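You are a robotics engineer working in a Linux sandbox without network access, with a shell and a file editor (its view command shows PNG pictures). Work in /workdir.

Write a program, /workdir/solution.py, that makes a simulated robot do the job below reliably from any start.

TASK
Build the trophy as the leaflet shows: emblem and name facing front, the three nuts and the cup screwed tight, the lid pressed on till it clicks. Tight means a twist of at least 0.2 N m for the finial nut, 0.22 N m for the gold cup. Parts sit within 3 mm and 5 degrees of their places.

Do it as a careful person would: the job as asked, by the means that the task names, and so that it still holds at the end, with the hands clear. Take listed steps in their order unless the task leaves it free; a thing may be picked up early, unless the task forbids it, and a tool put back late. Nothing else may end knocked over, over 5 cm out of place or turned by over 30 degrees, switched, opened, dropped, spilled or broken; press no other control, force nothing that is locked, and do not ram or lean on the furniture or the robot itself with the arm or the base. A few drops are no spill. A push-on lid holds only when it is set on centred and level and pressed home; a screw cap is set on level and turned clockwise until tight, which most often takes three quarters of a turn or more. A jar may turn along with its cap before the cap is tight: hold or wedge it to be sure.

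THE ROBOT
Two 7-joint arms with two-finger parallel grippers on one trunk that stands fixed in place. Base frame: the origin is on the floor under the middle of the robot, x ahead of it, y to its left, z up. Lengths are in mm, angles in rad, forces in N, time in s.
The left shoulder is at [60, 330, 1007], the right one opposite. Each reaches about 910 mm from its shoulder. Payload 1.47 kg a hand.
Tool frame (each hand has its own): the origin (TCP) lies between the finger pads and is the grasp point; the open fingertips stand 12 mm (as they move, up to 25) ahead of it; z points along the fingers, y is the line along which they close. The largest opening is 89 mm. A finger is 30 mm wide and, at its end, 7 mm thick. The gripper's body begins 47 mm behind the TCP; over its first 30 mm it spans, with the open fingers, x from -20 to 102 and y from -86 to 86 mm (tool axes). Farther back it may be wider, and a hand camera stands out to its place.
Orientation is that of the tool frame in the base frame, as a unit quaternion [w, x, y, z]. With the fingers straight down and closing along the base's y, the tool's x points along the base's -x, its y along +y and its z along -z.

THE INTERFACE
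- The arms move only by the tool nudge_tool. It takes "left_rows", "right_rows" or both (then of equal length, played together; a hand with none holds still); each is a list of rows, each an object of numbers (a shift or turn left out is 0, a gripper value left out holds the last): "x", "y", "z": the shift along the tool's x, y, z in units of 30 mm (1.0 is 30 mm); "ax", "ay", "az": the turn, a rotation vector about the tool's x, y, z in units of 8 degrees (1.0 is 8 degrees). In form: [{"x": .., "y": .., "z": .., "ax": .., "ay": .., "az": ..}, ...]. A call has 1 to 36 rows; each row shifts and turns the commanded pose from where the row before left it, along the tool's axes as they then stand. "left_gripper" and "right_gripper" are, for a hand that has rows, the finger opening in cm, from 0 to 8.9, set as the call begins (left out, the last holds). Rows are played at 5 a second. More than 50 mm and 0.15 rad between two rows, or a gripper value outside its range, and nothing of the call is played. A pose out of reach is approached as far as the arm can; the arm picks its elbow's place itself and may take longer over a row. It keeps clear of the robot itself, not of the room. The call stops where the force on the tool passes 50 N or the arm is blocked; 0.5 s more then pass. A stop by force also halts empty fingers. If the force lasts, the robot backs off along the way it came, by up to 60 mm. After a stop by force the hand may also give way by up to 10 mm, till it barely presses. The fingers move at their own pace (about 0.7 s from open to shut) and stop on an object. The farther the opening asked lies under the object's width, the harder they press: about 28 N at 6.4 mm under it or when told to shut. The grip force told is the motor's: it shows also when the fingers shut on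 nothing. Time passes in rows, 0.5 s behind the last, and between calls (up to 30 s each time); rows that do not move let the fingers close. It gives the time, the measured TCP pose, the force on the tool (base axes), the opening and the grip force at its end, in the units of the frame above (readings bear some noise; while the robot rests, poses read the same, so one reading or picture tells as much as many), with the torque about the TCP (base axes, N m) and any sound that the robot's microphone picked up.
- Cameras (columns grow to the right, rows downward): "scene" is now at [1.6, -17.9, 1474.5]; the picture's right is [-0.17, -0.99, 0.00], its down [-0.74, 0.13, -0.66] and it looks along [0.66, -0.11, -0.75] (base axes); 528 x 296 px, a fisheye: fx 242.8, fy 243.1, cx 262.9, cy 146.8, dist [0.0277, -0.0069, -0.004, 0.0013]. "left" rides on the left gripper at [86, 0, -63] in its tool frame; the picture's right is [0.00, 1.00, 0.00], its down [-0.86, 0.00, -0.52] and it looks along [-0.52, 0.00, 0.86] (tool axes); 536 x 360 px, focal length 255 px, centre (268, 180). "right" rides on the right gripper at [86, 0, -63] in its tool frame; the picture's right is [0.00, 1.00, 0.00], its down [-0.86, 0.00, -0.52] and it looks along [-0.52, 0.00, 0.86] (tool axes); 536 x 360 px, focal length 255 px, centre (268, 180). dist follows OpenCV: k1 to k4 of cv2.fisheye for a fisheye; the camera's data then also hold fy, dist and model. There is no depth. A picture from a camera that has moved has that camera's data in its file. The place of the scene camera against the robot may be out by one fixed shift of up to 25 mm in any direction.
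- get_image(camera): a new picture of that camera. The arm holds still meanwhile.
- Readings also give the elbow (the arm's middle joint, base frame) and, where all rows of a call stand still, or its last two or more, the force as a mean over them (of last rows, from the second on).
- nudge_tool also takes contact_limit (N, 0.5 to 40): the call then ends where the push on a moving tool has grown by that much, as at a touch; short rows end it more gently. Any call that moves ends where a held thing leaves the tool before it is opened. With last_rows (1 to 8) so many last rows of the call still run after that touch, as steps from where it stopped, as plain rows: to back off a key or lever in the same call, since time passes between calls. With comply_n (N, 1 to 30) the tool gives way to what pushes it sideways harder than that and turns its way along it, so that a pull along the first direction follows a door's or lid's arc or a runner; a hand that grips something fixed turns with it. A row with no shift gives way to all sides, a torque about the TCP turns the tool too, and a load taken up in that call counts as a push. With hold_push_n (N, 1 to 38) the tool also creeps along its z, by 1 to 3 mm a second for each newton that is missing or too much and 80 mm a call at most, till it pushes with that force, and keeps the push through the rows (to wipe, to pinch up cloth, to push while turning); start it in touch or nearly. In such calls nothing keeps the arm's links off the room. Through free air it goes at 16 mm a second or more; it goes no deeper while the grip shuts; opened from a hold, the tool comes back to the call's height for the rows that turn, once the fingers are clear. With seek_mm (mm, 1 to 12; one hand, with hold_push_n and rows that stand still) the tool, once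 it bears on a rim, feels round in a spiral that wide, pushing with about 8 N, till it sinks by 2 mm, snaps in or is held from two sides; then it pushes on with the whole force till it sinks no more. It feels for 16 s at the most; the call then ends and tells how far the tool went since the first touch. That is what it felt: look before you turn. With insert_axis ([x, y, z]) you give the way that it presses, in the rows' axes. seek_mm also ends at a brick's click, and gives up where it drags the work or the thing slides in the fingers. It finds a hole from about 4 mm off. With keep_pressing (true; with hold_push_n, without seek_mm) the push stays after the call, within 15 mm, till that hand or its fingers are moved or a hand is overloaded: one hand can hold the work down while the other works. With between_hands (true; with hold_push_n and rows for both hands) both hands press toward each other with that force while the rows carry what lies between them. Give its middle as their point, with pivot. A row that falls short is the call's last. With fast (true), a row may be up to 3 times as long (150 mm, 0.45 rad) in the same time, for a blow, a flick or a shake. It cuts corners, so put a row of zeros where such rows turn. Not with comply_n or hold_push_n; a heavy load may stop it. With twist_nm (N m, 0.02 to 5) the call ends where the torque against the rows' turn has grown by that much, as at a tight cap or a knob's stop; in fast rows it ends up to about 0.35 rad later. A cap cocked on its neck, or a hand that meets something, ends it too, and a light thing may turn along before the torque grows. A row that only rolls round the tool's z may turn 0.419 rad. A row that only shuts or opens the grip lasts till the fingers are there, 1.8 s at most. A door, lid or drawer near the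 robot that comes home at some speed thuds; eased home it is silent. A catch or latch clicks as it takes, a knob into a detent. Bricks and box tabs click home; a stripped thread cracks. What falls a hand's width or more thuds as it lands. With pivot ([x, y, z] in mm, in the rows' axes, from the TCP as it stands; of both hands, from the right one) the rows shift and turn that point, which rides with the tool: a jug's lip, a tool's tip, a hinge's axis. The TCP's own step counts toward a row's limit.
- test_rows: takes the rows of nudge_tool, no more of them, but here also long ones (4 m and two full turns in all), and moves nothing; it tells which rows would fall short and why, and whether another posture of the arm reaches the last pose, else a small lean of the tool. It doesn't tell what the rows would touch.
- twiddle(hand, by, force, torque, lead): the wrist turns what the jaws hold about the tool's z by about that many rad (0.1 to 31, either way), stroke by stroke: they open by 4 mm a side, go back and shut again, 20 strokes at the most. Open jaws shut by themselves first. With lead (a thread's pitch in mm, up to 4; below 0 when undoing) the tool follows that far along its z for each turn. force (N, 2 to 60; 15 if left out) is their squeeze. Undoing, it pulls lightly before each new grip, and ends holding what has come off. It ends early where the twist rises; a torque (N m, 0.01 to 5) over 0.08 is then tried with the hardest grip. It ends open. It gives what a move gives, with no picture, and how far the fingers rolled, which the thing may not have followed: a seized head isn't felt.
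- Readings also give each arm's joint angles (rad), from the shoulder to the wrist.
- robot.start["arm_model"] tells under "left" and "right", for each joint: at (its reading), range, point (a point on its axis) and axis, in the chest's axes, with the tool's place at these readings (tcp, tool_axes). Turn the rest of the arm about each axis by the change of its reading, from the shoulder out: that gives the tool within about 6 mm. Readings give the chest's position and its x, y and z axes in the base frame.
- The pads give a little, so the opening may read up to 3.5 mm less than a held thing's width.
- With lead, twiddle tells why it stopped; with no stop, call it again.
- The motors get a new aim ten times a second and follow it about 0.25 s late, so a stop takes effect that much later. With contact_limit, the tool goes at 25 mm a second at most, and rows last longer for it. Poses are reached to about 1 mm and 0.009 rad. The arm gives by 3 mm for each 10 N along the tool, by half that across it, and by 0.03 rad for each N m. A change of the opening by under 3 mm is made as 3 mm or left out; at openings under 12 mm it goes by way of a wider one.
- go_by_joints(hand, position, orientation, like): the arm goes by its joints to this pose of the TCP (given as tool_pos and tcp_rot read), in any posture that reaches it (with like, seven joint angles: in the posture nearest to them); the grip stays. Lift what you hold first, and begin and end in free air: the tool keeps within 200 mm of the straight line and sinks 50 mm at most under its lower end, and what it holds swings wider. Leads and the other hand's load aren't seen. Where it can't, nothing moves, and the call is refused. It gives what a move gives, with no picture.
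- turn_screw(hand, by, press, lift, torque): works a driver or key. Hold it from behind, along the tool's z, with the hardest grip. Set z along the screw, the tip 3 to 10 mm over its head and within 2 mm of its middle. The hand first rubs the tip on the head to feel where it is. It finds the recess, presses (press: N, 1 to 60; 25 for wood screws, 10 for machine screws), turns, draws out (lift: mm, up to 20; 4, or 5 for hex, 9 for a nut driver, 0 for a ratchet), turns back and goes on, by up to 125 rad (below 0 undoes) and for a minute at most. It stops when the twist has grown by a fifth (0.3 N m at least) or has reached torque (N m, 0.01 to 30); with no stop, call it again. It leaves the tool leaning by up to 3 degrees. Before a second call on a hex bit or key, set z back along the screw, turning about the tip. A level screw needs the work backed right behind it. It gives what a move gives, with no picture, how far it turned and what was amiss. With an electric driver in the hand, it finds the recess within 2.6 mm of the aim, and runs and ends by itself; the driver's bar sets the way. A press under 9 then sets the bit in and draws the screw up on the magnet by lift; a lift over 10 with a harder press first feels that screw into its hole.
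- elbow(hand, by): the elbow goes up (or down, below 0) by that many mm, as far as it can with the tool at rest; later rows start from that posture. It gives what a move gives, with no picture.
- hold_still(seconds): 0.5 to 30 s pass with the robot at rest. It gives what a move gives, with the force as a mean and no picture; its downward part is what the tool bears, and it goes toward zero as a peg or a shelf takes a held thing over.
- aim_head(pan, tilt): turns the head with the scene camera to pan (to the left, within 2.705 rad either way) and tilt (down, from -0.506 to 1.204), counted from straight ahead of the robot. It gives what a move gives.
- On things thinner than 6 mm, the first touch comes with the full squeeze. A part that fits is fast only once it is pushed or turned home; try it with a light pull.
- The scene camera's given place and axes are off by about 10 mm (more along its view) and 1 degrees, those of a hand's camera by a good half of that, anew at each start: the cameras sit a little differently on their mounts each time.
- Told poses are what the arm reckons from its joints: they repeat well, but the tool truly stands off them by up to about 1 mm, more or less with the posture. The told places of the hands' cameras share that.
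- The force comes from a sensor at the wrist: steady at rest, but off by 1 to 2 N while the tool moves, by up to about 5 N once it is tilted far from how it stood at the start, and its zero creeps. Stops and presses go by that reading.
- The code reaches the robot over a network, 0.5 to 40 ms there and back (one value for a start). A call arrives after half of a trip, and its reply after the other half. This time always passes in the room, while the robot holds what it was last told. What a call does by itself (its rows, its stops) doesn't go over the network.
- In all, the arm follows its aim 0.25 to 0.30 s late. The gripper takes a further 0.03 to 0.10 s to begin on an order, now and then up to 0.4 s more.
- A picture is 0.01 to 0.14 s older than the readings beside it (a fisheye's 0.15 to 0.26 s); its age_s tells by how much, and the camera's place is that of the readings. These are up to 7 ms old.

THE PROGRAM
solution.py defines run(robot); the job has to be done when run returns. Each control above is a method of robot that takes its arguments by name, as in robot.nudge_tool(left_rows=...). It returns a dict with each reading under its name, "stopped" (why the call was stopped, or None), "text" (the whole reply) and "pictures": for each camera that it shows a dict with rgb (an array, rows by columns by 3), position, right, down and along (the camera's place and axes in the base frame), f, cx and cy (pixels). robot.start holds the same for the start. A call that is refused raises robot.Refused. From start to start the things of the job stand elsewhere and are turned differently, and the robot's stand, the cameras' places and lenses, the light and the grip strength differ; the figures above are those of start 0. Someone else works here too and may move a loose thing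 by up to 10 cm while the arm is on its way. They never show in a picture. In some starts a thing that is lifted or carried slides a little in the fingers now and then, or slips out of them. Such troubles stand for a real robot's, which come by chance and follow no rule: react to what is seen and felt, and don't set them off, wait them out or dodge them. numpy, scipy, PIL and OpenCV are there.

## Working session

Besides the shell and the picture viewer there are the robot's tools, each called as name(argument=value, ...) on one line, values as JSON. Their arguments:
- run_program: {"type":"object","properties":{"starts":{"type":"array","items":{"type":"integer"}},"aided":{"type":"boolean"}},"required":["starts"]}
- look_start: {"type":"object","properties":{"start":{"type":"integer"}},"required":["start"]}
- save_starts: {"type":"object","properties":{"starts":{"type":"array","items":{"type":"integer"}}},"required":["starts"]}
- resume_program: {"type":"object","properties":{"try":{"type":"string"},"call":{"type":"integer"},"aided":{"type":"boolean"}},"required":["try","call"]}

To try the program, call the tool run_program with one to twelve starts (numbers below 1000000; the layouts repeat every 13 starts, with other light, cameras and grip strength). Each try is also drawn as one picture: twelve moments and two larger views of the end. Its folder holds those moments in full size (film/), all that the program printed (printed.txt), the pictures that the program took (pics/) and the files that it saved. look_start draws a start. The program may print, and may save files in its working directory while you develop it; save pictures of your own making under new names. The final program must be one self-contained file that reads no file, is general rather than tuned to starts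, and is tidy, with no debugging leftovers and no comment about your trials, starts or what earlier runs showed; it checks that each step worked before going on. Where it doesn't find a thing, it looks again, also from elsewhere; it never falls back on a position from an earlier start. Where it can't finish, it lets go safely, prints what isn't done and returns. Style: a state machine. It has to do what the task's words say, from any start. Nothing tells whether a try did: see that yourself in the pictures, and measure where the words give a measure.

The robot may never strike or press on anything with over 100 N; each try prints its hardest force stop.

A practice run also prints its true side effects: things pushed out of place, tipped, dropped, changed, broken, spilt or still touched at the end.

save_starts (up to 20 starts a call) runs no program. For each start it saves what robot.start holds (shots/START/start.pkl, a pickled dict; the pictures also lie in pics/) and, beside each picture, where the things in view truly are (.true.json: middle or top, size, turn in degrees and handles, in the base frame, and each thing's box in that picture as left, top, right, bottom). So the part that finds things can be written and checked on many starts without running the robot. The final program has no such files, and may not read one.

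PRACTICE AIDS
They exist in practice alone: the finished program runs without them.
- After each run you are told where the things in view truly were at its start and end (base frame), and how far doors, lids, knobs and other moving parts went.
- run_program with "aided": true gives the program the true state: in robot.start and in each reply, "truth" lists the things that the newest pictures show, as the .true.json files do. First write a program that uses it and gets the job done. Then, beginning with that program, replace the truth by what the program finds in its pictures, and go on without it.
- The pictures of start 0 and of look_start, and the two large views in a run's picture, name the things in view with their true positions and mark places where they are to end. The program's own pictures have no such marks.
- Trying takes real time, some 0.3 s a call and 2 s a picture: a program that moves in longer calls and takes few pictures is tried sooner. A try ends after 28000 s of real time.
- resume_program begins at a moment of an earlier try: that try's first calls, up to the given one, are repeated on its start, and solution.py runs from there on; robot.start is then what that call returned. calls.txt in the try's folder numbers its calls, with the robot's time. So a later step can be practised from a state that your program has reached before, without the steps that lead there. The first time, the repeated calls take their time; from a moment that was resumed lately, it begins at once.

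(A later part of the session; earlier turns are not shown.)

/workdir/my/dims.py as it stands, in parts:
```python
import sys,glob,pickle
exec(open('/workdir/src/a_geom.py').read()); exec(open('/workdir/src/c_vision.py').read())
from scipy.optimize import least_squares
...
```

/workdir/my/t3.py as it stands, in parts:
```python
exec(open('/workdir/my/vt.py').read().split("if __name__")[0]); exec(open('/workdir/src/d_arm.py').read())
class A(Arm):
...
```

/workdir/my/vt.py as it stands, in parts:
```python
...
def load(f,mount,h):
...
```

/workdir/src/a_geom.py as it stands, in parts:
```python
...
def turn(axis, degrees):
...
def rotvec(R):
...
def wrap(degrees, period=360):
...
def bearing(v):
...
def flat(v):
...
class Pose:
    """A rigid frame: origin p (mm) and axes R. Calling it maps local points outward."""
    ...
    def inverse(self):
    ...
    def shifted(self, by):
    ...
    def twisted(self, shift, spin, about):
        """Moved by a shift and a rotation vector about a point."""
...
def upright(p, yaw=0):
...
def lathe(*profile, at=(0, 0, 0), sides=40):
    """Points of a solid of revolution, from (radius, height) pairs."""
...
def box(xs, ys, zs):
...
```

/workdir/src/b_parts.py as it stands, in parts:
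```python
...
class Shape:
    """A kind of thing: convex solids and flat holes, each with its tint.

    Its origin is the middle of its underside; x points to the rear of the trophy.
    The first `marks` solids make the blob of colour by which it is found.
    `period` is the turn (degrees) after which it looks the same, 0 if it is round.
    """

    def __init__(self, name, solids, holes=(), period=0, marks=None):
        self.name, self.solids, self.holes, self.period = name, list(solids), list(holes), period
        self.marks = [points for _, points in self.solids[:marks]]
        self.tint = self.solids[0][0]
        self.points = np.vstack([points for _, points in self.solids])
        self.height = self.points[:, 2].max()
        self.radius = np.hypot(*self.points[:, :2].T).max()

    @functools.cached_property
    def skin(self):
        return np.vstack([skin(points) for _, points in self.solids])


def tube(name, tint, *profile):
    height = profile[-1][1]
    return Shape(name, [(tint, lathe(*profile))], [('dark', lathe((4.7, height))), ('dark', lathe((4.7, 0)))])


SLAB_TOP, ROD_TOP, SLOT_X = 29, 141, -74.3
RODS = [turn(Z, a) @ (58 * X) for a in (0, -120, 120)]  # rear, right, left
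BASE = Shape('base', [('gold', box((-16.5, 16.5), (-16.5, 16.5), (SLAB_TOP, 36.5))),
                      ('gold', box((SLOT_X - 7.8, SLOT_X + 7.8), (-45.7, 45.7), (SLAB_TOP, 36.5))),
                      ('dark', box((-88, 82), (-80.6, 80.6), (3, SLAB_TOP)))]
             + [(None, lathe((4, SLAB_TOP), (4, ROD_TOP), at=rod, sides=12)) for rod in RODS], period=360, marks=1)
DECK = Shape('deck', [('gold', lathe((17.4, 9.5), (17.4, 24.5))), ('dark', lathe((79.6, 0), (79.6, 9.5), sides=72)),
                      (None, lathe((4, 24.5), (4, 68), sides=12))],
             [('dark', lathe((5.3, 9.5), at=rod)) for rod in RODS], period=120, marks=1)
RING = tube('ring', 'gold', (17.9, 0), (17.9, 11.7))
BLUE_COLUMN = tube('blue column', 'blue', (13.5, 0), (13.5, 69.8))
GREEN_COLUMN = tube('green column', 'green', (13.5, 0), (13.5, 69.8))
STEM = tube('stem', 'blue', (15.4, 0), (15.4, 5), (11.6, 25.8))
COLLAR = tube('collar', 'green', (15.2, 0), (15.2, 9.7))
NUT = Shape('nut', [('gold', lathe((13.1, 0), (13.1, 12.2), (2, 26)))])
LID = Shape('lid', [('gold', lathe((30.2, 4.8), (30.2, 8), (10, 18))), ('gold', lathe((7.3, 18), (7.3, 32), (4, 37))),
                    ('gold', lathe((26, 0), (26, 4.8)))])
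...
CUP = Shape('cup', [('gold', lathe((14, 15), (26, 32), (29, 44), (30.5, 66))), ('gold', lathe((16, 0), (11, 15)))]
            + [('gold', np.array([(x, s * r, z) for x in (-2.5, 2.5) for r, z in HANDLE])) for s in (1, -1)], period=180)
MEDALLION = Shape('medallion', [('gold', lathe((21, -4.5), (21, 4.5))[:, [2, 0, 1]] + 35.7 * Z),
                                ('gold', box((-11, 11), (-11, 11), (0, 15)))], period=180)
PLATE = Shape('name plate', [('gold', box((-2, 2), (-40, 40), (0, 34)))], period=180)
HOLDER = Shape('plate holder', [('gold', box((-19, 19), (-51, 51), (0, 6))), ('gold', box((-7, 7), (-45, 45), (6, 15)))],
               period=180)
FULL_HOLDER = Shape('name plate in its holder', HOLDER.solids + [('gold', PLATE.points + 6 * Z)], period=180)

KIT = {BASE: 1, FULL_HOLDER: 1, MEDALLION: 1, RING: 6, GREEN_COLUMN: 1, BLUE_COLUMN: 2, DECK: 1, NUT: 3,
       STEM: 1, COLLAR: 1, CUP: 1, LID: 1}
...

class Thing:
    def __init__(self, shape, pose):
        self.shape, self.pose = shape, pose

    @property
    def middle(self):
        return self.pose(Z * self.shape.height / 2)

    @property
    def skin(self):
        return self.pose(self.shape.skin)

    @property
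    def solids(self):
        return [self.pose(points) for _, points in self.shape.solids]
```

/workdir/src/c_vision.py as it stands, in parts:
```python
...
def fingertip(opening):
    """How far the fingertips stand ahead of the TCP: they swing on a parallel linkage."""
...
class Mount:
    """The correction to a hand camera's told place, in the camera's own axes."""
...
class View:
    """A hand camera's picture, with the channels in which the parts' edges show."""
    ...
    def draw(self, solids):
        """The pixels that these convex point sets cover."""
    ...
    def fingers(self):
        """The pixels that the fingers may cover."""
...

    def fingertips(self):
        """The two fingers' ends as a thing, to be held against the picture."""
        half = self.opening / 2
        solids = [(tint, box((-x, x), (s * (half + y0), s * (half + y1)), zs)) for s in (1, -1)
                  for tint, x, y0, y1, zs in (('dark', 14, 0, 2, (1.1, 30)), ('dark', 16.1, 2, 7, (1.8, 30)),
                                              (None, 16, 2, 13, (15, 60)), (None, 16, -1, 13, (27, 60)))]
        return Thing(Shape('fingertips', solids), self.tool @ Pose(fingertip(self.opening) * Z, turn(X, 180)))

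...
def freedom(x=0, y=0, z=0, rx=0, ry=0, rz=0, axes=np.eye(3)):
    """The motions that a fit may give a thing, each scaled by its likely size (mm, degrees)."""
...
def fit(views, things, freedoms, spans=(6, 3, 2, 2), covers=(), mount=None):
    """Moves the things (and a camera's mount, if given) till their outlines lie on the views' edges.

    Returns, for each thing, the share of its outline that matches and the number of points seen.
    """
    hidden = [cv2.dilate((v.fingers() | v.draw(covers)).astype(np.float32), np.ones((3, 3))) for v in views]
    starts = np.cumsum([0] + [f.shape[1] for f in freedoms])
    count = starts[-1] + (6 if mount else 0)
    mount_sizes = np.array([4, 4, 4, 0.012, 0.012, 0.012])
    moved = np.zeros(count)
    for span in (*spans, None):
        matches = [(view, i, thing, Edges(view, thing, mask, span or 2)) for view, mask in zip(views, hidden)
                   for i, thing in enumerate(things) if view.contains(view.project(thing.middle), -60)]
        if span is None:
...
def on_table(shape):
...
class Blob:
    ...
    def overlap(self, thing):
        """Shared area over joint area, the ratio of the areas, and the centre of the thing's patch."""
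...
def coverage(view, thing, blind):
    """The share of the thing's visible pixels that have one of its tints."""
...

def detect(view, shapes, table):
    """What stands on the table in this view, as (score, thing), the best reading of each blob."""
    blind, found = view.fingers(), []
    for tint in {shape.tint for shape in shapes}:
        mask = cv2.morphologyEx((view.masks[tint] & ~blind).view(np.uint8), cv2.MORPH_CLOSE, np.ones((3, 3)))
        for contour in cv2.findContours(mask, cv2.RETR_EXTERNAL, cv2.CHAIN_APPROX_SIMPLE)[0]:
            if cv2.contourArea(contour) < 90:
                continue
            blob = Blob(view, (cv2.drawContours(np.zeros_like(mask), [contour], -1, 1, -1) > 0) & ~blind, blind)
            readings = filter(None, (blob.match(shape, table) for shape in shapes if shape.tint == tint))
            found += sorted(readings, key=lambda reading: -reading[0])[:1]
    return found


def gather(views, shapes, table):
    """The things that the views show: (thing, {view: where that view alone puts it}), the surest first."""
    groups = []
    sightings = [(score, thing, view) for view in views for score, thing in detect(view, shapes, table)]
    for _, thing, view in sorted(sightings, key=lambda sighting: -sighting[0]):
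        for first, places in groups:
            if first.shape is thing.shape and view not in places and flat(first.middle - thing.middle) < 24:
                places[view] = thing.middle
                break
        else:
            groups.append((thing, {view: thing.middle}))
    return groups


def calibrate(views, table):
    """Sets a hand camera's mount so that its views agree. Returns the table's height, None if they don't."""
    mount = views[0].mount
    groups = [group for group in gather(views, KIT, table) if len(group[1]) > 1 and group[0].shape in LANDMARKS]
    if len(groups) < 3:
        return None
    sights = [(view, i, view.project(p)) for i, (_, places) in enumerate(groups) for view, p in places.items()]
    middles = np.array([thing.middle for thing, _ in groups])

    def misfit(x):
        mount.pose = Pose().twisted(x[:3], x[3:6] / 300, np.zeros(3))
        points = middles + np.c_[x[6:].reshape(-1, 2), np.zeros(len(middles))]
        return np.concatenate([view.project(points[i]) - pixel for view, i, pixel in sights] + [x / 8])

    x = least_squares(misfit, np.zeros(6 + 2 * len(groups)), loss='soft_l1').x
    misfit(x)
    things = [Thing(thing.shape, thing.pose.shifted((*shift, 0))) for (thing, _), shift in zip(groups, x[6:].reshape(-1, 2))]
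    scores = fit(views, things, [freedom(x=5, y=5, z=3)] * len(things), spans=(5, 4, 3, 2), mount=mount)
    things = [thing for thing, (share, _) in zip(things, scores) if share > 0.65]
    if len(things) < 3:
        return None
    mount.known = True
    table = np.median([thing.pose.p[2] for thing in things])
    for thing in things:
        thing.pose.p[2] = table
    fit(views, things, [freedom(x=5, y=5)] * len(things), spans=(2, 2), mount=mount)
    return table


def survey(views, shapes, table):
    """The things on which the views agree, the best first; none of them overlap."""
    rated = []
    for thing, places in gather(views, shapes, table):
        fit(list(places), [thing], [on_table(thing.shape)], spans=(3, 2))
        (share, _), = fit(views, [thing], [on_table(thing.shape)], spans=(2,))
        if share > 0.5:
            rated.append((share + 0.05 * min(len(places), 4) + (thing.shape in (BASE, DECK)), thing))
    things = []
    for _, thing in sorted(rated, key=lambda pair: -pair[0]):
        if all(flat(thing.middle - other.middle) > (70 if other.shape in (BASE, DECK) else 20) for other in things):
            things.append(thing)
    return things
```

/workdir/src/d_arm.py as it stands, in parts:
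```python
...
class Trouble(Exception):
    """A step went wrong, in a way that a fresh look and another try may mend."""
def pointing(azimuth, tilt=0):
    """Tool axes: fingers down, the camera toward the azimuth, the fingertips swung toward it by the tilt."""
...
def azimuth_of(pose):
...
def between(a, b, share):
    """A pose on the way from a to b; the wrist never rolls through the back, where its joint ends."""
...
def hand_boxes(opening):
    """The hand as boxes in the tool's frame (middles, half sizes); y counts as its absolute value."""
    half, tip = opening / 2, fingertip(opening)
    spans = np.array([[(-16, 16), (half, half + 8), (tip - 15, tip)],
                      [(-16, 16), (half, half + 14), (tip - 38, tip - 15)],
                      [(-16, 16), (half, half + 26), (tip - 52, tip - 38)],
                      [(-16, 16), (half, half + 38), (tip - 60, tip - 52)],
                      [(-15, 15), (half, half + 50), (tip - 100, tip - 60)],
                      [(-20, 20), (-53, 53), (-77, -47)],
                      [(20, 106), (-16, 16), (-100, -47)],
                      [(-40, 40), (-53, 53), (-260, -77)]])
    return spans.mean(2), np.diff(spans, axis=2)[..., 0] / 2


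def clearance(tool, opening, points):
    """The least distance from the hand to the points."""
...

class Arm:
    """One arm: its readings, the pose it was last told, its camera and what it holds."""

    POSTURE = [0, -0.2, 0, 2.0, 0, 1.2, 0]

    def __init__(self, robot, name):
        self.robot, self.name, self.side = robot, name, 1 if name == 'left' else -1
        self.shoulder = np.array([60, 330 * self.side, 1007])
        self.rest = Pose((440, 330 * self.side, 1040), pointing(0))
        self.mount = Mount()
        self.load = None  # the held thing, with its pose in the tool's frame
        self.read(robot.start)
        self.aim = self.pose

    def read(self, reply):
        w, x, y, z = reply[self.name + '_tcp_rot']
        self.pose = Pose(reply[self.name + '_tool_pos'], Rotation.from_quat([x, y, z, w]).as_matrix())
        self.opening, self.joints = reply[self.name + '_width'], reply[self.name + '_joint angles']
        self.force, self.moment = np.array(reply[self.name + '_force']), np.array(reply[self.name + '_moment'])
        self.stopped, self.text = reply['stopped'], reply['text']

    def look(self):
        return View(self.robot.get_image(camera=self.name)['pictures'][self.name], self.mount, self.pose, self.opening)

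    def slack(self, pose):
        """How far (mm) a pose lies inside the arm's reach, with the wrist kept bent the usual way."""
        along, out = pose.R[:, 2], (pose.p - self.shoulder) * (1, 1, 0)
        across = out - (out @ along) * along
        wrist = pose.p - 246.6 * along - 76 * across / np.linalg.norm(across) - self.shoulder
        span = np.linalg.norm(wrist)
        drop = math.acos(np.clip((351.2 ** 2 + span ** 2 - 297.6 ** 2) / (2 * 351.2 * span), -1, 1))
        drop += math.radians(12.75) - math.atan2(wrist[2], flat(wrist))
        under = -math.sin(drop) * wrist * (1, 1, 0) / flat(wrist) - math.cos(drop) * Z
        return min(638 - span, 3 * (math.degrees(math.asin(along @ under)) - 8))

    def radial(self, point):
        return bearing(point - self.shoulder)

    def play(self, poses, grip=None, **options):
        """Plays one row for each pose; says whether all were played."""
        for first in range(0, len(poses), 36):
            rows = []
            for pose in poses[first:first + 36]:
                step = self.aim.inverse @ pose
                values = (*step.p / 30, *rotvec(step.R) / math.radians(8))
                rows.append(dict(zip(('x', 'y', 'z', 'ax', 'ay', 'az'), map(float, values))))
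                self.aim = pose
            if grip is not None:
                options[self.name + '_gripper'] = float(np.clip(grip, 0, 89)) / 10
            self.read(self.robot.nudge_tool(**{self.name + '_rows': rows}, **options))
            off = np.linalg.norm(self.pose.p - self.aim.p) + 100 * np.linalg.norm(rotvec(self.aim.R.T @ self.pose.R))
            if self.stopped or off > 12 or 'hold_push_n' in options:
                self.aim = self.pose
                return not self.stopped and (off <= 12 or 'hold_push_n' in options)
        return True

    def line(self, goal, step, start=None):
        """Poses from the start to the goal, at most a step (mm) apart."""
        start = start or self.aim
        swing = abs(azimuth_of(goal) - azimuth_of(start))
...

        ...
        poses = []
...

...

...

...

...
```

```bash
cd /workdir && for r in 018 019 021; do echo "## $r"; wc -l runs/${r}_start0/log.txt; done; grep -l "'cup'\|^cup" runs/0*_start0/log.txt; sed -n '/^cup/,$p' $(grep -l "^cup" runs/0*_start0/log.txt | tail -1) | cut -c1-170 | grep -v picture | sed -n '22,75p'; cut -c1-170 runs/021_start0/log.txt | tail -32
```

```text
## 018
149 runs/018_start0/log.txt
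## 019
29 runs/019_start0/log.txt
## 021
62 runs/021_start0/log.txt
runs/011_start0/log.txt
runs/017_start0/log.txt
runs/018_start0/log.txt
336 nudge r rows=1 -> [637.7, -53.1, 1001.4] F [-0.1, -0.2, -1.4] Mz -0.02 w 60.8 j6 1.424 t 549.9  | 
337 nudge r rows=1 -> [638.0, -51.9, 1000.6] F [0.0, 0.3, -1.4] Mz -0.03 w 60.8 j6 1.424 t 550.6  | 
338 nudge r rows=1 -> [638.0, -52.0, 1000.7] F [-0.2, 0.2, -1.6] Mz -0.03 w 60.8 j6 1.408 t 551.4  | 
miss [ 0.51  0.27 -0.02] [0.284, 0.616, 0.274, 1.114, -0.178, 1.408, -2.435]
339 nudge r rows=14 contact_limit=4 -> [638.1, -52.1, 997.8] F [0.1, 0.1, 0.0] Mz -0.02 w 60.8 j6 1.403 t 553.5 stopped in row 8 (right hand): the force on the tool chang
ends [0.99 0.09 0.07]
341 nudge r rows=1 -> [638.1, -52.1, 997.8] F [-0.2, -0.3, 1.6] Mz -0.02 w 60.8 j6 1.403 t 554.3  | 
342 nudge r rows=12 -> [637.4, -52.1, 995.0] F [-2.6, -0.2, -2.7] Mz -0.03 w 60.8 j6 1.433 t 557.2  | 
[0.745, 0.66, -0.51, 1.108, 0.332, 1.433, 2.206]
343 nudge r rows=1 -> [637.6, -52.1, 996.8] F [-1.8, 0.6, -4.9] Mz -0.06 w 60.8 j6 1.442 t 557.9  | 
pull
344 nudge r rows=1 -> [637.1, -52.5, 995.7] F [-1.3, 0.1, -4.8] Mz -0.04 w 60.8 j6 1.429 t 558.7  | 
345 nudge r rows=13 gripper=7.8 -> [638.1, -52.1, 995.9] F [-0.2, 0.1, -0.9] Mz -0.02 w 77.9 j6 1.482 t 562.2  | 
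346 nudge r rows=11 twist_nm=0.3 gripper=4.0 -> [636.6, -52.7, 997.2] F [-3.6, -0.4, 1.9] Mz 0.02 w 60.8 j6 1.431 t 565.5  | 
347 nudge r rows=13 gripper=7.8 -> [638.2, -52.5, 997.8] F [-0.2, 0.4, 0.3] Mz -0.03 w 78.3 j6 1.487 t 569.7  | 
348 nudge r rows=11 twist_nm=0.3 gripper=4.0 -> [636.9, -52.5, 996.4] F [-4.0, -0.3, 1.6] Mz 0.0 w 60.8 j6 1.419 t 572.9  | 
349 nudge r rows=13 gripper=7.8 -> [638.4, -52.2, 996.6] F [-0.7, -0.1, -0.3] Mz -0.02 w 78.3 j6 1.478 t 577.0  | 
350 nudge r rows=11 twist_nm=0.3 gripper=4.0 -> [636.9, -52.5, 994.9] F [-2.7, 0.1, -0.3] Mz 0.01 w 60.8 j6 1.424 t 580.2  | 
351 nudge r rows=13 gripper=7.8 -> [638.0, -51.8, 994.8] F [-0.2, 0.3, -0.7] Mz -0.01 w 78.3 j6 1.478 t 584.3  | 
352 nudge r rows=11 twist_nm=0.3 gripper=4.0 -> [637.5, -52.0, 995.0] F [-3.2, 0.0, -0.1] Mz 0.01 w 60.8 j6 1.426 t 587.4  | 
353 nudge r rows=13 gripper=7.8 -> [637.6, -52.3, 994.0] F [-0.4, 0.1, -1.0] Mz -0.02 w 78.3 j6 1.47 t 590.9  | 
354 nudge r rows=11 twist_nm=0.3 gripper=4.0 -> [637.3, -51.9, 994.5] F [-3.6, -0.9, 1.1] Mz 0.03 w 60.8 j6 1.431 t 593.8  | 
355 nudge r rows=13 gripper=7.8 -> [637.9, -51.3, 994.7] F [-0.7, 0.3, -0.1] Mz -0.02 w 78.3 j6 1.473 t 598.0  | 
356 nudge r rows=11 twist_nm=0.3 gripper=4.0 -> [637.5, -52.0, 994.0] F [-4.0, -0.5, 1.2] Mz 0.02 w 60.8 j6 1.421 t 601.1  | 
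357 nudge r rows=13 gripper=7.8 -> [637.8, -51.4, 992.2] F [-0.5, 0.1, -0.6] Mz -0.03 w 77.9 j6 1.477 t 605.0  | 
358 nudge r rows=11 twist_nm=0.3 gripper=4.0 -> [637.2, -52.0, 992.7] F [-3.7, -0.8, 0.7] Mz 0.03 w 60.8 j6 1.408 t 608.1  | 
359 nudge r rows=13 gripper=7.8 -> [638.0, -52.0, 990.7] F [-0.5, 0.5, -0.4] Mz -0.03 w 77.9 j6 1.47 t 612.4  | 
360 nudge r rows=11 twist_nm=0.3 gripper=4.0 -> [637.5, -52.5, 990.6] F [-1.3, 0.8, -0.4] Mz -0.23 w 60.4 j6 1.464 t 615.2 stopped in row 10 (right hand): the torque grew
-40.85382803675077 [ 0.17 -0.11 -0.23] [ 1.22 -0.81 -7.13] [0.593, 0.667, -0.271, 1.051, 0.197, 1.464, 1.065]
361 nudge r rows=1 -> [637.7, -52.6, 990.5] F [-0.3, 0.6, -0.6] Mz -0.02 w 60.4 j6 1.463 t 616.0  | 
-41.98158083125722 [ 0.16 -0.11 -0.02]
362 nudge r rows=1 -> [637.3, -52.9, 990.3] F [-1.4, 0.7, -0.6] Mz 0.23 w 60.4 j6 1.452 t 616.7  | 
-42.96468415631156 [ 0.07 -0.21  0.23]
363 nudge r rows=1 -> [637.5, -52.4, 990.4] F [-0.9, 0.2, -0.5] Mz 0.29 w 60.4 j6 1.456 t 617.4  | 
-44.303319123319795 [ 0.12 -0.15  0.29]
364 nudge r rows=1 gripper=8.0 -> [637.3, -53.4, 990.6] F [-0.4, 0.3, -0.6] Mz -0.03 w 79.4 j6 1.452 t 618.4  | 
365 nudge r rows=1 -> [637.5, -53.1, 1021.2] F [-0.9, -0.2, 0.5] Mz -0.03 w 79.4 j6 1.552 t 619.2  | 
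367 nudge r rows=19 gripper=3.66 -> [745.3, -377.8, 842.2] F [-0.8, 0.2, 0.2] Mz -0.02 w 36.1 j6 0.925 t 624.0  | 
relook lid [(0.983739837398374, 123)] [ 0.26 -0.15  0.  ] 0.0
369 nudge r rows=4 -> [744.2, -378.1, 793.7] F [-0.8, 0.1, -0.4] Mz -0.02 w 36.1 j6 0.829 t 625.5  | 
370 nudge r rows=2 contact_limit=6 -> [744.4, -378.4, 786.1] F [-0.7, 0.2, -0.3] Mz -0.03 w 36.1 j6 0.81 t 626.4  | 
371 nudge r rows=1 gripper=0.66 -> [744.4, -378.4, 786.0] F [-0.4, 0.0, -0.6] Mz -0.02 w 14.8 j6 0.81 t 627.6  | 
372 nudge r rows=3 -> [744.1, -378.1, 825.8] F [-0.4, 0.0, -1.3] Mz -0.02 w 14.8 j6 0.887 t 628.7  | 
in hand lid [(1.0, 104)] [ 0.12  0.09 -0.02] [-0.   0.2  0. ] [-4.84 -0.27 45.73]
374 nudge r rows=21 -> [635.3, -52.4, 1050.1] F [-0.7, 0.2, -1.1] Mz -0.04 w 14.8 j6 1.339 t 633.6  | 
in hand lid [(0.580952380952381, 105)] [-0.75  0.4  -0.01] [ 0.   0.2 -0. ] [-5.59  0.13 45.73]
376 nudge r rows=1 -> [635.7, -51.4, 1038.2] F [-0.7, 0.0, -0.5] Mz -0.03 w 14.8 j6 1.304 t 634.4  | 
377 nudge r rows=1 -> [636.1, -52.5, 1038.1] F [-0.7, 0.2, -0.8] Mz -0.02 w 14.8 j6 1.304 t 635.1  | 
miss [ 0.16 -0.37 -0.16] [0.532, 0.483, -0.115, 1.225, 0.045, 1.304, 0.08]
378 nudge r rows=14 contact_limit=5 -> [636.1, -52.4, 1032.0] F [-0.8, -0.4, -0.8] Mz -0.02 w 14.8 j6 1.286 t 637.7 stopped in row 10 (right hand): the force on the tool 
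ends [ 0.13 -0.29  1.74]
380 nudge r rows=1 -> [635.9, -52.5, 1030.8] F [-0.5, -0.3, -0.9] Mz -0.02 w 14.8 j6 1.283 t 638.5  | 
press [-0.07 -0.39  0.54]
381 nudge r rows=1 -> [635.8, -52.5, 1029.8] F [-1.0, -0.2, 0.8] Mz -0.03 w 14.8 j6 1.276 t 639.3  | 
   az 85.06 Mz 0.270
375 nudge r rows=1 -> [607.6, -102.4, 900.5] F [-0.8, 0.2, -0.6] Mz -0.13 w 25.5 j6 1.08 t 684.8  | 
   az 85.38 Mz -0.130
376 nudge r rows=1 -> [607.6, -102.5, 900.5] F [-0.7, 0.3, -0.6] Mz -0.14 w 25.5 j6 1.08 t 685.5  | 
   az 86.27 Mz -0.140
377 nudge r rows=1 -> [607.6, -102.7, 900.5] F [-0.6, 0.2, -0.7] Mz -0.22 w 25.5 j6 1.079 t 686.3  | 
   az 87.41 Mz -0.220
378 nudge r rows=1 -> [607.6, -102.7, 900.5] F [-0.4, 0.4, -1.0] Mz -0.23 w 25.5 j6 1.079 t 687.0  | 
   az 88.06 Mz -0.230
379 nudge r rows=1 -> [607.6, -102.8, 900.5] F [-0.8, 0.2, -0.5] Mz -0.25 w 25.5 j6 1.079 t 687.8  | 
   az 89.35 Mz -0.250
380 nudge r rows=1 -> [607.6, -102.8, 900.5] F [-0.9, 0.1, -0.6] Mz -0.27 w 25.5 j6 1.079 t 688.5  | 
   az 90.32 Mz -0.270
381 nudge r rows=1 gripper=3.6 -> [607.6, -102.8, 900.5] F [-0.7, 0.0, -0.6] Mz -0.02 w 36.5 j6 1.079 t 689.4  | 
382 twidd r by=2 force=25 torque=0.32 lead=1.25 -> [607.5, -102.4, 900.6] F [-0.4, 0.1, -0.6] Mz -0.02 w 38.4 j6 1.08 t 701.2 the twist at the wrist rose to the torque as
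383 nudge r rows=1 gripper=0.0 -> [607.6, -102.4, 900.6] F [-0.6, 0.2, -0.8] Mz -0.01 w 25.5 j6 1.08 t 702.4  | 
384 nudge r rows=1 -> [607.6, -102.4, 900.6] F [-0.3, 0.2, -0.8] Mz -0.11 w 25.5 j6 1.08 t 703.1  | 
   az 83.19 Mz -0.110
385 nudge r rows=1 -> [607.6, -102.5, 900.6] F [-0.7, 0.0, -0.8] Mz -0.13 w 25.5 j6 1.08 t 703.9  | 
   az 84.09 Mz -0.130
386 nudge r rows=1 -> [607.6, -102.6, 900.6] F [-0.7, 0.1, -0.6] Mz -0.17 w 25.5 j6 1.079 t 704.6  | 
   az 84.81 Mz -0.170
387 nudge r rows=1 -> [607.6, -102.7, 900.6] F [-1.3, 0.0, -0.7] Mz -0.21 w 25.5 j6 1.079 t 705.3  | 
   az 86.11 Mz -0.210
388 nudge r rows=1 -> [607.6, -102.7, 900.6] F [-1.0, 0.1, -0.7] Mz -0.25 w 25.5 j6 1.08 t 706.1  | 
   az 86.68 Mz -0.250
389 nudge r rows=1 -> [607.6, -102.5, 900.6] F [-0.3, 0.1, -0.8] Mz -0.28 w 25.5 j6 1.08 t 706.8  | 
   az 87.73 Mz -0.280
390 nudge r rows=1 -> [607.6, -102.6, 900.6] F [-0.5, 0.1, -0.8] Mz -0.25 w 25.5 j6 1.08 t 707.6  | 
   az 89.03 Mz -0.250
391 nudge r rows=1 gripper=4.0 -> [607.5, -102.3, 900.6] F [-0.5, 0.1, -1.0] Mz -0.02 w 40.3 j6 1.082 t 708.5  | 
392 nudge r rows=3 -> [607.6, -102.8, 970.7] F [-0.3, 0.2, -0.4] Mz -0.02 w 40.3 j6 1.258 t 709.9  | 
```

```bash
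cd /workdir && cut -c1-175 runs/021_start0/log.txt | head -31; sed -n '1,40p' runs/018_start0/log.txt | grep -v picture | cut -c1-175 | sed -n '6,36p'; cat runs/013_start0/log.txt | cut -c1-170 | tail -22
```

```text
356 nudge r rows=1 -> [606.8, -1.8, 976.1] F [-0.4, 0.1, -1.0] Mz -0.03 w 49.8 j6 1.361 t 642.4  | 
357 nudge r rows=14 gripper=3.4 -> [608.0, -102.5, 934.5] F [-0.6, 0.2, -0.7] Mz -0.03 w 33.4 j6 1.157 t 646.1  | 
358 nudge r rows=7 -> [608.2, -102.7, 934.5] F [-0.3, 0.1, -0.8] Mz -0.02 w 33.4 j6 1.176 t 648.0  | 
359 nudge r rows=3 -> [608.1, -102.9, 904.4] F [-0.5, 0.3, -0.6] Mz -0.02 w 33.4 j6 1.103 t 649.2  | 
360 nudge r rows=16 twist_nm=0.1 gripper=0.0 -> [607.7, -101.7, 903.8] F [-0.2, 3.2, -0.6] Mz 0.01 w 25.5 j6 1.082 t 653.5  | 
[0.648, 0.485, -0.312, 1.597, 0.166, 1.082, 2.48] -125.38444727872559
361 nudge r rows=16 gripper=3.4 -> [607.9, -102.2, 903.3] F [-0.3, -0.1, -0.6] Mz -0.03 w 33.4 j6 1.108 t 657.5  | 
362 nudge r rows=16 twist_nm=0.1 gripper=0.0 -> [608.2, -101.9, 902.3] F [-0.4, 1.4, -0.7] Mz -0.05 w 25.5 j6 1.084 t 662.7  | 
[0.632, 0.487, -0.295, 1.595, 0.157, 1.084, 2.482] -125.33184058536233
363 nudge r rows=16 gripper=3.4 -> [608.0, -102.4, 901.8] F [-1.3, 0.1, -0.7] Mz -0.03 w 34.6 j6 1.1 t 666.7  | 
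364 nudge r rows=16 twist_nm=0.1 gripper=0.0 -> [607.9, -101.9, 901.4] F [-1.8, 2.1, 0.5] Mz -0.01 w 25.5 j6 1.073 t 671.6  | 
[0.646, 0.487, -0.311, 1.602, 0.166, 1.073, 2.475] -125.23047998932532
365 nudge r rows=16 gripper=3.4 -> [608.0, -102.3, 900.7] F [-0.5, 0.3, -0.2] Mz -0.02 w 34.6 j6 1.1 t 675.9  | 
366 nudge r rows=16 twist_nm=0.1 gripper=0.0 -> [607.7, -102.7, 900.5] F [-0.8, 0.4, -0.5] Mz -0.11 w 25.5 j6 1.082 t 678.1 stopped in row 8 (right hand): the torque grew by t
[0.133, 0.492, 0.323, 1.597, -0.171, 1.082, -1.183] 96.48544903022457
367 nudge r rows=1 -> [607.7, -102.7, 900.5] F [-0.6, 0.4, -0.6] Mz 0.14 w 25.5 j6 1.082 t 678.8  | 
   az 95.51 Mz 0.140
368 nudge r rows=1 -> [607.7, -102.7, 900.5] F [-0.2, 0.4, -0.7] Mz 0.16 w 25.5 j6 1.082 t 679.6  | 
   az 94.13 Mz 0.160
369 nudge r rows=1 -> [607.7, -102.7, 900.5] F [-0.3, 0.0, -0.5] Mz 0.15 w 25.5 j6 1.082 t 680.3  | 
   az 92.51 Mz 0.150
370 nudge r rows=1 -> [607.7, -102.6, 900.5] F [-0.1, 0.0, -0.6] Mz 0.2 w 25.5 j6 1.082 t 681.1  | 
   az 90.97 Mz 0.200
371 nudge r rows=1 -> [607.7, -102.6, 900.5] F [-0.8, -0.2, -0.6] Mz 0.17 w 25.5 j6 1.082 t 681.8  | 
   az 89.60 Mz 0.170
372 nudge r rows=1 -> [607.7, -102.6, 900.5] F [-0.7, -0.2, -0.7] Mz 0.25 w 25.5 j6 1.082 t 682.6  | 
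   az 88.22 Mz 0.250
373 nudge r rows=1 -> [607.6, -102.5, 900.5] F [-0.7, 0.4, -0.6] Mz 0.26 w 25.5 j6 1.08 t 683.3  | 
   az 86.76 Mz 0.260
374 nudge r rows=1 -> [607.6, -102.3, 900.5] F [-0.7, 0.1, -0.7] Mz 0.27 w 25.5 j6 1.08 t 684.0  | 
   az 85.06 Mz 0.270
290 nudge r rows=1 gripper=2.3 -> [612.5, -294.8, 768.4] F [-0.1, -0.1, -0.3] Mz -0.02 w 30.8 j6 0.539 t 479.4  | 
291 nudge r rows=3 -> [612.2, -294.8, 808.6] F [0.0, 0.1, -0.7] Mz -0.03 w 30.8 j6 0.628 t 480.7  | 
in hand stem [(0.9861111111111112, 72)] [ 0.42 -0.43  0.03] [ 0.  -0.2 -0. ] [-3.22 -0.07 28.2 ]
293 nudge r rows=17 -> [635.5, -51.5, 973.8] F [0.1, -0.2, -0.5] Mz -0.02 w 30.8 j6 1.096 t 484.9  | 
in hand stem [(0.9295774647887324, 71)] [0.6  0.26 0.02] [ 0.   0.6 -0. ] [-2.62  0.19 28.22]
base seen [(0.25213675213675213, 234)] [ 0.83 -0.29  0.  ] 0.06
295 nudge r rows=1 -> [634.9, -52.2, 962.8] F [-0.2, -0.1, -0.5] Mz -0.02 w 30.8 j6 1.086 t 485.7  | 
miss [-0.21 -0.23  0.48]
296 nudge r rows=6 contact_limit=5 -> [635.6, -52.1, 952.8] F [-0.2, -0.1, -0.5] Mz -0.02 w 30.8 j6 1.063 t 487.4  | 
297 nudge r rows=14 contact_limit=8 -> [635.4, -52.3, 915.3] F [0.4, 0.2, 1.1] Mz -0.02 w 30.8 j6 0.967 t 490.8  | 
ends [ 0.48 -0.33 -0.51]
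298 nudge r rows=1 gripper=4.08 -> [635.2, -52.8, 913.5] F [0.0, 0.3, -0.6] Mz -0.03 w 40.7 j6 0.969 t 491.7  | 
299 nudge r rows=5 -> [635.1, -51.9, 984.0] F [-0.2, 0.1, -0.6] Mz -0.02 w 40.7 j6 1.148 t 493.3  | 
301 nudge r rows=19 gripper=5.2 -> [674.7, -383.3, 825.0] F [0.1, -0.1, -0.2] Mz -0.02 w 51.7 j6 0.733 t 498.7  | 
relook collar [(0.8732394366197183, 71)] [0.37 0.19 0.  ] 0.0
303 nudge r rows=4 -> [675.3, -383.4, 776.6] F [0.0, -0.1, -0.3] Mz -0.02 w 51.7 j6 0.637 t 500.8  | 
304 nudge r rows=2 contact_limit=6 -> [675.5, -383.4, 768.1] F [-0.1, 0.1, -0.4] Mz -0.02 w 51.7 j6 0.621 t 501.8  | 
305 nudge r rows=1 gripper=2.2 -> [675.5, -383.4, 768.2] F [0.0, 0.3, -0.5] Mz -0.03 w 28.9 j6 0.621 t 503.2  | 
306 nudge r rows=3 -> [675.3, -383.8, 808.6] F [0.0, 0.1, -0.8] Mz -0.03 w 28.9 j6 0.702 t 504.4  | 
in hand collar [(0.5263157894736842, 57)] [-0.13  0.32  0.04] [ 0.   0.3 -0. ] [-3.91 -0.13 27.99]
308 nudge r rows=20 -> [635.9, -51.5, 973.3] F [0.3, 0.0, -0.9] Mz -0.02 w 28.9 j6 1.127 t 509.1  | 
in hand collar [(0.9824561403508771, 57)] [0.49 0.52 0.04] [-0.   0.5  0. ] [-3.43  0.39 28.03]
base seen [(0.24899598393574296, 249)] [ 0.87 -0.65  0.  ] 0.03
310 nudge r rows=1 -> [636.3, -51.6, 962.3] F [0.2, 0.2, -0.5] Mz -0.02 w 28.9 j6 1.112 t 510.0  | 
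miss [0.09 0.01 0.07]
311 nudge r rows=6 contact_limit=5 -> [635.8, -51.9, 952.4] F [-0.1, 0.1, -0.3] Mz -0.02 w 28.9 j6 1.087 t 511.7  | 
312 nudge r rows=5 contact_limit=8 -> [636.2, -51.8, 941.0] F [-0.5, 0.0, 1.1] Mz 0.0 w 28.9 j6 1.056 t 513.3  | 
ends [ 0.04 -0.11 -0.54]
268 nudge r rows=15 gripper=5.7 -> [745.2, -228.3, 833.7] F [0.2, 0.0, -0.4] Mz -0.01 w 56.6 j6 0.716 t 452.2  | 
269 picture right
relook deck [(0.9117647058823529, 204)] [0.39 0.01 0.  ] 7.037079061774955
270 nudge r rows=4 -> [744.7, -228.0, 785.9] F [0.1, -0.3, -0.2] Mz 0.0 w 56.6 j6 0.625 t 453.7  | 
271 nudge r rows=1 -> [745.7, -228.3, 786.6] F [0.0, 0.1, -0.2] Mz -0.02 w 56.6 j6 0.63 t 454.4  | 
272 nudge r rows=2 contact_limit=6 -> [745.7, -228.3, 778.3] F [-0.1, -0.1, -0.5] Mz -0.01 w 56.6 j6 0.616 t 455.3  | 
273 nudge r rows=1 gripper=2.7 -> [745.6, -228.3, 778.5] F [0.0, 0.1, -0.3] Mz 0.0 w 33.1 j6 0.616 t 457.0  | 
274 nudge r rows=3 -> [745.1, -228.7, 817.9] F [0.3, 0.1, -3.5] Mz -0.01 w 33.1 j6 0.688 t 458.1  | 
275 picture right
in hand deck [(0.7593582887700535, 187)] [ 0.04 -0.1  -0.12] [ 0.  -0.3 -0.1] [-7.57  0.32 37.66]
276 nudge r rows=13 -> [633.9, -51.9, 934.6] F [0.2, -0.3, -3.1] Mz 0.0 w 33.1 j6 0.848 t 462.2  | 
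277 picture right
in hand deck [(0.6827956989247311, 186)] [ 0.08  0.27 -0.06] [-0.  -0.2 -0.3] [-7.49  0.59 37.6 ]
278 nudge r rows=1 -> [634.1, -51.6, 923.3] F [0.2, 0.1, -3.0] Mz -0.02 w 33.1 j6 0.824 t 463.0  | 
miss [-0.11  0.05  1.02] [-0.01 -0.3  -0.08]
279 picture right
280 nudge r rows=18 contact_limit=6 -> [634.0, -51.6, 901.5] F [0.2, -0.5, -2.0] Mz -0.04 w 33.1 j6 0.77 t 467.4 stopped in row 18 (right hand): the force on the tool cha
ends [-0.41  0.06  0.21]
281 picture right
282 nudge r rows=1 gripper=4.31 -> [634.0, -51.6, 901.5] F [0.1, 0.1, -0.6] Mz -0.02 w 42.9 j6 0.77 t 468.6  | 
283 nudge r rows=5 -> [633.4, -51.5, 970.9] F [0.2, 0.0, -0.3] Mz -0.01 w 42.9 j6 0.937 t 470.9  | 
284 picture right
```

```bash
cd /workdir && cp -r src my/src_v1 && python3 - <<'EOF'
import re
def sub(path, old, new):
    s = open(path).read(); assert s.count(old) == 1, (path, old, s.count(old)); open(path, 'w').write(s.replace(old, new))

# parts
sub('src/b_parts.py', '''    `period` is the turn (degrees) after which it looks the same, 0 if it is round.
    """

    def __init__(self, name, solids, holes=(), period=0, marks=None):
        self.name, self.solids, self.holes, self.period = name, list(solids), list(holes), period
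''', '''    `period` is the turn (degrees) after which it looks the same, 0 if it is round.
    `part` is the trophy's part within it, where it is not that part itself.
    """

    def __init__(self, name, solids, holes=(), period=0, marks=None, part=None):
        self.name, self.solids, self.holes, self.period = name, list(solids), list(holes), period
        self.part = part or Thing(self, Pose())
''')
s = open('src/b_parts.py').read()
thing = s[s.index('class Thing:'):]
s = s[:s.index('class Thing:')].rstrip() + '\n'
thing = thing.replace('''class Thing:
''', '''class Thing:
    """A shape at a place."""

''').rstrip() + '''

    @property
    def part(self):
        return Thing(self.shape.part.shape, self.pose @ self.shape.part.pose)


'''
s = s.replace('def tube(', thing + 'def tube(')
s = s.replace('''[('gold', PLATE.points + 6 * Z)], period=180)''', '''[('gold', PLATE.points + 6 * Z)], period=180,
                    part=Thing(PLATE, Pose(6 * Z)))''')
open('src/b_parts.py', 'w').write(s)

# vision
p = 'src/c_vision.py'
sub(p, '''    def fingertips(self):''', '''    def hidden(self, covers=(), margin=1):
        """The pixels that the fingers or these solids may cover."""
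        return cv2.dilate((self.fingers() | self.draw(covers)).view(np.uint8), np.ones((2 * margin + 1,) * 2)) > 0

    def fingertips(self):''')
sub(p, '''[cv2.dilate((v.fingers() | v.draw(covers)).astype(np.float32), np.ones((3, 3))) for v in views]''', '''[view.hidden(covers).astype(np.float32) for view in views]''')
sub(p, '''def detect(view, shapes, table):''', '''def detect(view, shapes, table, covers=()):''')
sub(p, '''blind, found = view.fingers(), []''', '''blind, found = view.hidden(covers, 3 if covers else 0), []''')
sub(p, '''def gather(views, shapes, table):''', '''def gather(views, shapes, table, covers=()):''')
sub(p, '''in detect(view, shapes, table)]''', '''in detect(view, shapes, table, covers)]''')
sub(p, '''    table = np.median([thing.pose.p[2] for thing in things])
''', '''    level = np.median([thing.pose.p[2] for thing in things])
    table = level if abs(level - table) > 4 else table
''')
s = open(p).read()
s = s[:s.index('def survey(')] + '''def survey(views, shapes, table, covers=()):
    """The things on which two or more views agree, the best first; none of them overlap."""
    rated = []
    for thing, places in gather(views, shapes, table, covers):
        fit(list(places), [thing], [on_table(thing.shape)], spans=(3, 2), covers=covers)
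        (share, _), = fit(views, [thing], [on_table(thing.shape)], spans=(2,), covers=covers)
        if share > 0.4 and len(places) > 1:
            rated.append((share + 0.05 * min(len(places), 4) + (thing.shape in (BASE, DECK)), thing))
    things = []
    for _, thing in sorted(rated, key=lambda pair: -pair[0]):
        if all(flat(thing.middle - other.middle) > (70 if other.shape in (BASE, DECK) else 20) for other in things):
            thing.pose = upright(thing.pose.p, wrap(thing.pose.yaw, thing.shape.period or 1))
            things.append(thing)
    return things


def shows(view, thing, covers=()):
    """Says whether the view shows the thing at its place, and sets that place right if so."""
    trial = Thing(thing.shape, thing.pose)
    (share, seen), = fit([view], [trial], [on_table(thing.shape)], covers=covers)
    there = seen > 15 and share + coverage(view, trial, view.hidden(covers)) > 1.2
    if there:
        thing.pose = trial.pose
    return there


def strays(view, zone, known):
    """Says whether the view shows something coloured in a zone of the table, other than the known solids."""
    tinted = np.any([view.masks[tint] for tint in ('gold', 'green', 'blue')], 0)
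    odd = tinted & view.draw([zone]) & ~view.hidden(known, 6)
    return np.count_nonzero(cv2.erode(odd.view(np.uint8), np.ones((4, 4)))) > 40
'''
open(p, 'w').write(s)

# arm
p = 'src/d_arm.py'
sub(p, '''                      [(-15, 15), (half, half + 50), (tip - 100, tip - 60)],
''', '''                      [(-15, 15), (half, half + 44), (tip - 66, tip - 60)],
                      [(-15, 15), (half, half + 50), (tip - 100, tip - 66)],
''')
s = open(p).read()
s = s[:s.index('class Arm:')] + '''class Arm:
    """One arm: its readings, the pose it was last told, its camera and what it holds."""

    POSTURE = [0, -0.2, 0, 2.0, 0, 1.2, 0]
    UPPER, FORE, SPAN = 297.6, 351.2, 638  # the two long links, and the most that the wrist gets from the shoulder

    def __init__(self, robot, name):
        self.robot, self.name, self.side = robot, name, 1 if name == 'left' else -1
        self.shoulder = np.array([60, 330 * self.side, 1007])
        self.rest = Pose((440, 330 * self.side, 1040), pointing(0))
        self.mount = Mount()
        self.load = None  # the held thing, with its pose in the tool's frame
        self.gripped = 0  # the opening on it
        self.read(robot.start)
        self.aim = self.pose

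    def read(self, reply):
        w, x, y, z = reply[self.name + '_tcp_rot']
        self.pose = Pose(reply[self.name + '_tool_pos'], Rotation.from_quat([x, y, z, w]).as_matrix())
        self.opening = reply[self.name + '_width']
        self.force, self.moment = np.array(reply[self.name + '_force']), np.array(reply[self.name + '_moment'])
        self.stopped, self.text = reply['stopped'] or '', reply['text']

    def look(self):
        return View(self.robot.get_image(camera=self.name)['pictures'][self.name], self.mount, self.pose, self.opening)

    @property
    def held(self):
        return Thing(self.load.shape, self.pose @ self.load.pose)

    def wrist(self, pose):
        """Where the wrist stands from the shoulder, for a pose of the tool."""
        along, out = pose.R[:, 2], (pose.p - self.shoulder) * (1, 1, 0)
        across = out - (out @ along) * along
        return pose.p - 246.6 * along - 76 * across / np.linalg.norm(across) - self.shoulder

    def radial(self, point):
        return bearing(point - self.shoulder)

    def azimuths(self, point):
        """The least and the greatest azimuth to which the wrist rolls at a point."""
        return max(self.radial(point) - 148, -167), min(self.radial(point) + 148, 167)

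    def slack(self, pose):
        """How far (mm) a pose lies inside the arm's reach, with the wrist kept bent the usual way."""
        wrist = self.wrist(pose)
        span = np.linalg.norm(wrist)
        drop = math.acos(np.clip((self.FORE ** 2 + span ** 2 - self.UPPER ** 2) / (2 * self.FORE * span), -1, 1))
        drop += math.radians(12.75) - math.atan2(wrist[2], flat(wrist))
        under = -math.sin(drop) * wrist * (1, 1, 0) / flat(wrist) - math.cos(drop) * Z
        bend = math.degrees(math.asin(np.clip(pose.R[:, 2] @ under, -1, 1)))
        least, most = self.azimuths(pose.p)
        return min(self.SPAN - span, 3 * (bend - 8)) if least <= azimuth_of(pose) <= most else -1

    def within_reach(self, pose):
        """The pose, drawn toward the shoulder as far as it has to be."""
        wrist = self.wrist(pose)
        excess = flat(wrist) - math.sqrt(max(self.SPAN ** 2 - wrist[2] ** 2, 0))
        return pose.shifted(-max(excess, 0) * wrist * (1, 1, 0) / flat(wrist))

    def play(self, poses, grip=None, **options):
        """Plays one row for each pose; says whether all were played."""
        if grip is not None:
            options[self.name + '_gripper'] = float(np.clip(grip, 0, 89)) / 10
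        for first in range(0, len(poses), 36):
            rows = []
            for pose in poses[first:first + 36]:
                step = self.aim.inverse @ pose
                values = (*step.p / 30, *rotvec(step.R) / math.radians(8))
                rows.append(dict(zip(('x', 'y', 'z', 'ax', 'ay', 'az'), map(float, values))))
                self.aim = pose
            self.read(self.robot.nudge_tool(**{self.name + '_rows': rows}, **options))
            if "on the row's line" in self.stopped:
                self.aim = Pose((*self.aim.p[:2], self.pose.p[2]), self.aim.R)
            elif self.stopped or 'hold_push_n' in options:
                self.aim = self.pose
            if self.load and abs(self.opening - self.gripped) > 3.5:
                name, self.load = self.load.shape.name, None
                raise Trouble(f'the {name} left the fingers')
            if self.stopped:
                return False
        return True

    def line(self, goal, step, start=None):
        """Poses from the start to the goal, at most a step (mm) apart."""
        start = start or self.aim
        swing = abs(azimuth_of(goal) - azimuth_of(start))
        bend = math.degrees(np.linalg.norm(rotvec(between(start, goal, 0.01).R.T @ start.R))) * 100
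        count = math.ceil(max(np.linalg.norm(goal.p - start.p) / step, max(swing, bend) / 7.5, 1))
        return [between(start, goal, (i + 1) / count) for i in range(count)]

    def follow(self, poses, grip=None):
        """Goes through free air."""
        played = self.play(poses, grip)
        off = np.linalg.norm(self.pose.p - self.aim.p) + 100 * np.linalg.norm(rotvec(self.aim.R.T @ self.pose.R))
        if not played or off > 12:
            raise Trouble(f'the {self.name} arm did not get where it was sent: {self.stopped or "out of reach"}')
        self.aim = between(self.aim, self.pose, 0.3)

    def move(self, goal, step=15):
        self.follow(self.line(goal, step))

    def settle(self, goal, within=0.6):
        """Goes to a pose nearby and takes out what the joints' friction leaves over."""
        self.move(goal, step=12)
        for _ in range(3):
            miss, skew = goal.p - self.pose.p, rotvec(goal.R @ self.pose.R.T)
            if flat(miss) < within and np.linalg.norm(skew) < 0.01:
                break
            self.play([self.aim.twisted(0.7 * miss, 0.5 * skew, self.aim.p)])

    def lower(self, by, force, step=2.5):
        """Goes straight down till it has gone so far or meets the force; says whether it met it."""
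        return not self.play(self.line(self.aim.shifted(-by * Z), step), contact_limit=force)

    def nudge(self, by):
        self.play([self.aim.shifted(by)])

    def spin(self, degrees, sink=0, grip=None, **options):
        """Rolls the upright hand, once its fingers are at the new opening; says whether it rolled all the way."""
        start, shares = self.aim, np.linspace(0, 1, math.ceil(abs(degrees) / 23.5) + 1)[1:]
        poses = [Pose(start.p - share * sink * Z, turn(Z, share * degrees) @ start.R) for share in shares]
        return self.play([start] * (0 if grip is None else 3) + poses, grip, **options)

    def set_grip(self, opening):
        self.play([self.aim], opening)

    def twiddle(self, **options):
        self.read(self.robot.twiddle(hand=self.name, **options))
        self.aim = self.pose

    def go_by_joints(self, pose):
        x, y, z, w = map(float, Rotation.from_matrix(pose.R).as_quat())
        self.read(self.robot.go_by_joints(hand=self.name, position=pose.p.tolist(), orientation=[w, x, y, z],
                                          like=self.POSTURE))
        self.aim = self.pose
'''
open(p, 'w').write(s)
EOF
cat > src/e_plan.py <<'EOF'


# ---------------------------------------------------------------- the leaflet

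class Grip:
    """A way to hold a part: its width there, the fingertips' height on it, and how the hand may stand to it.

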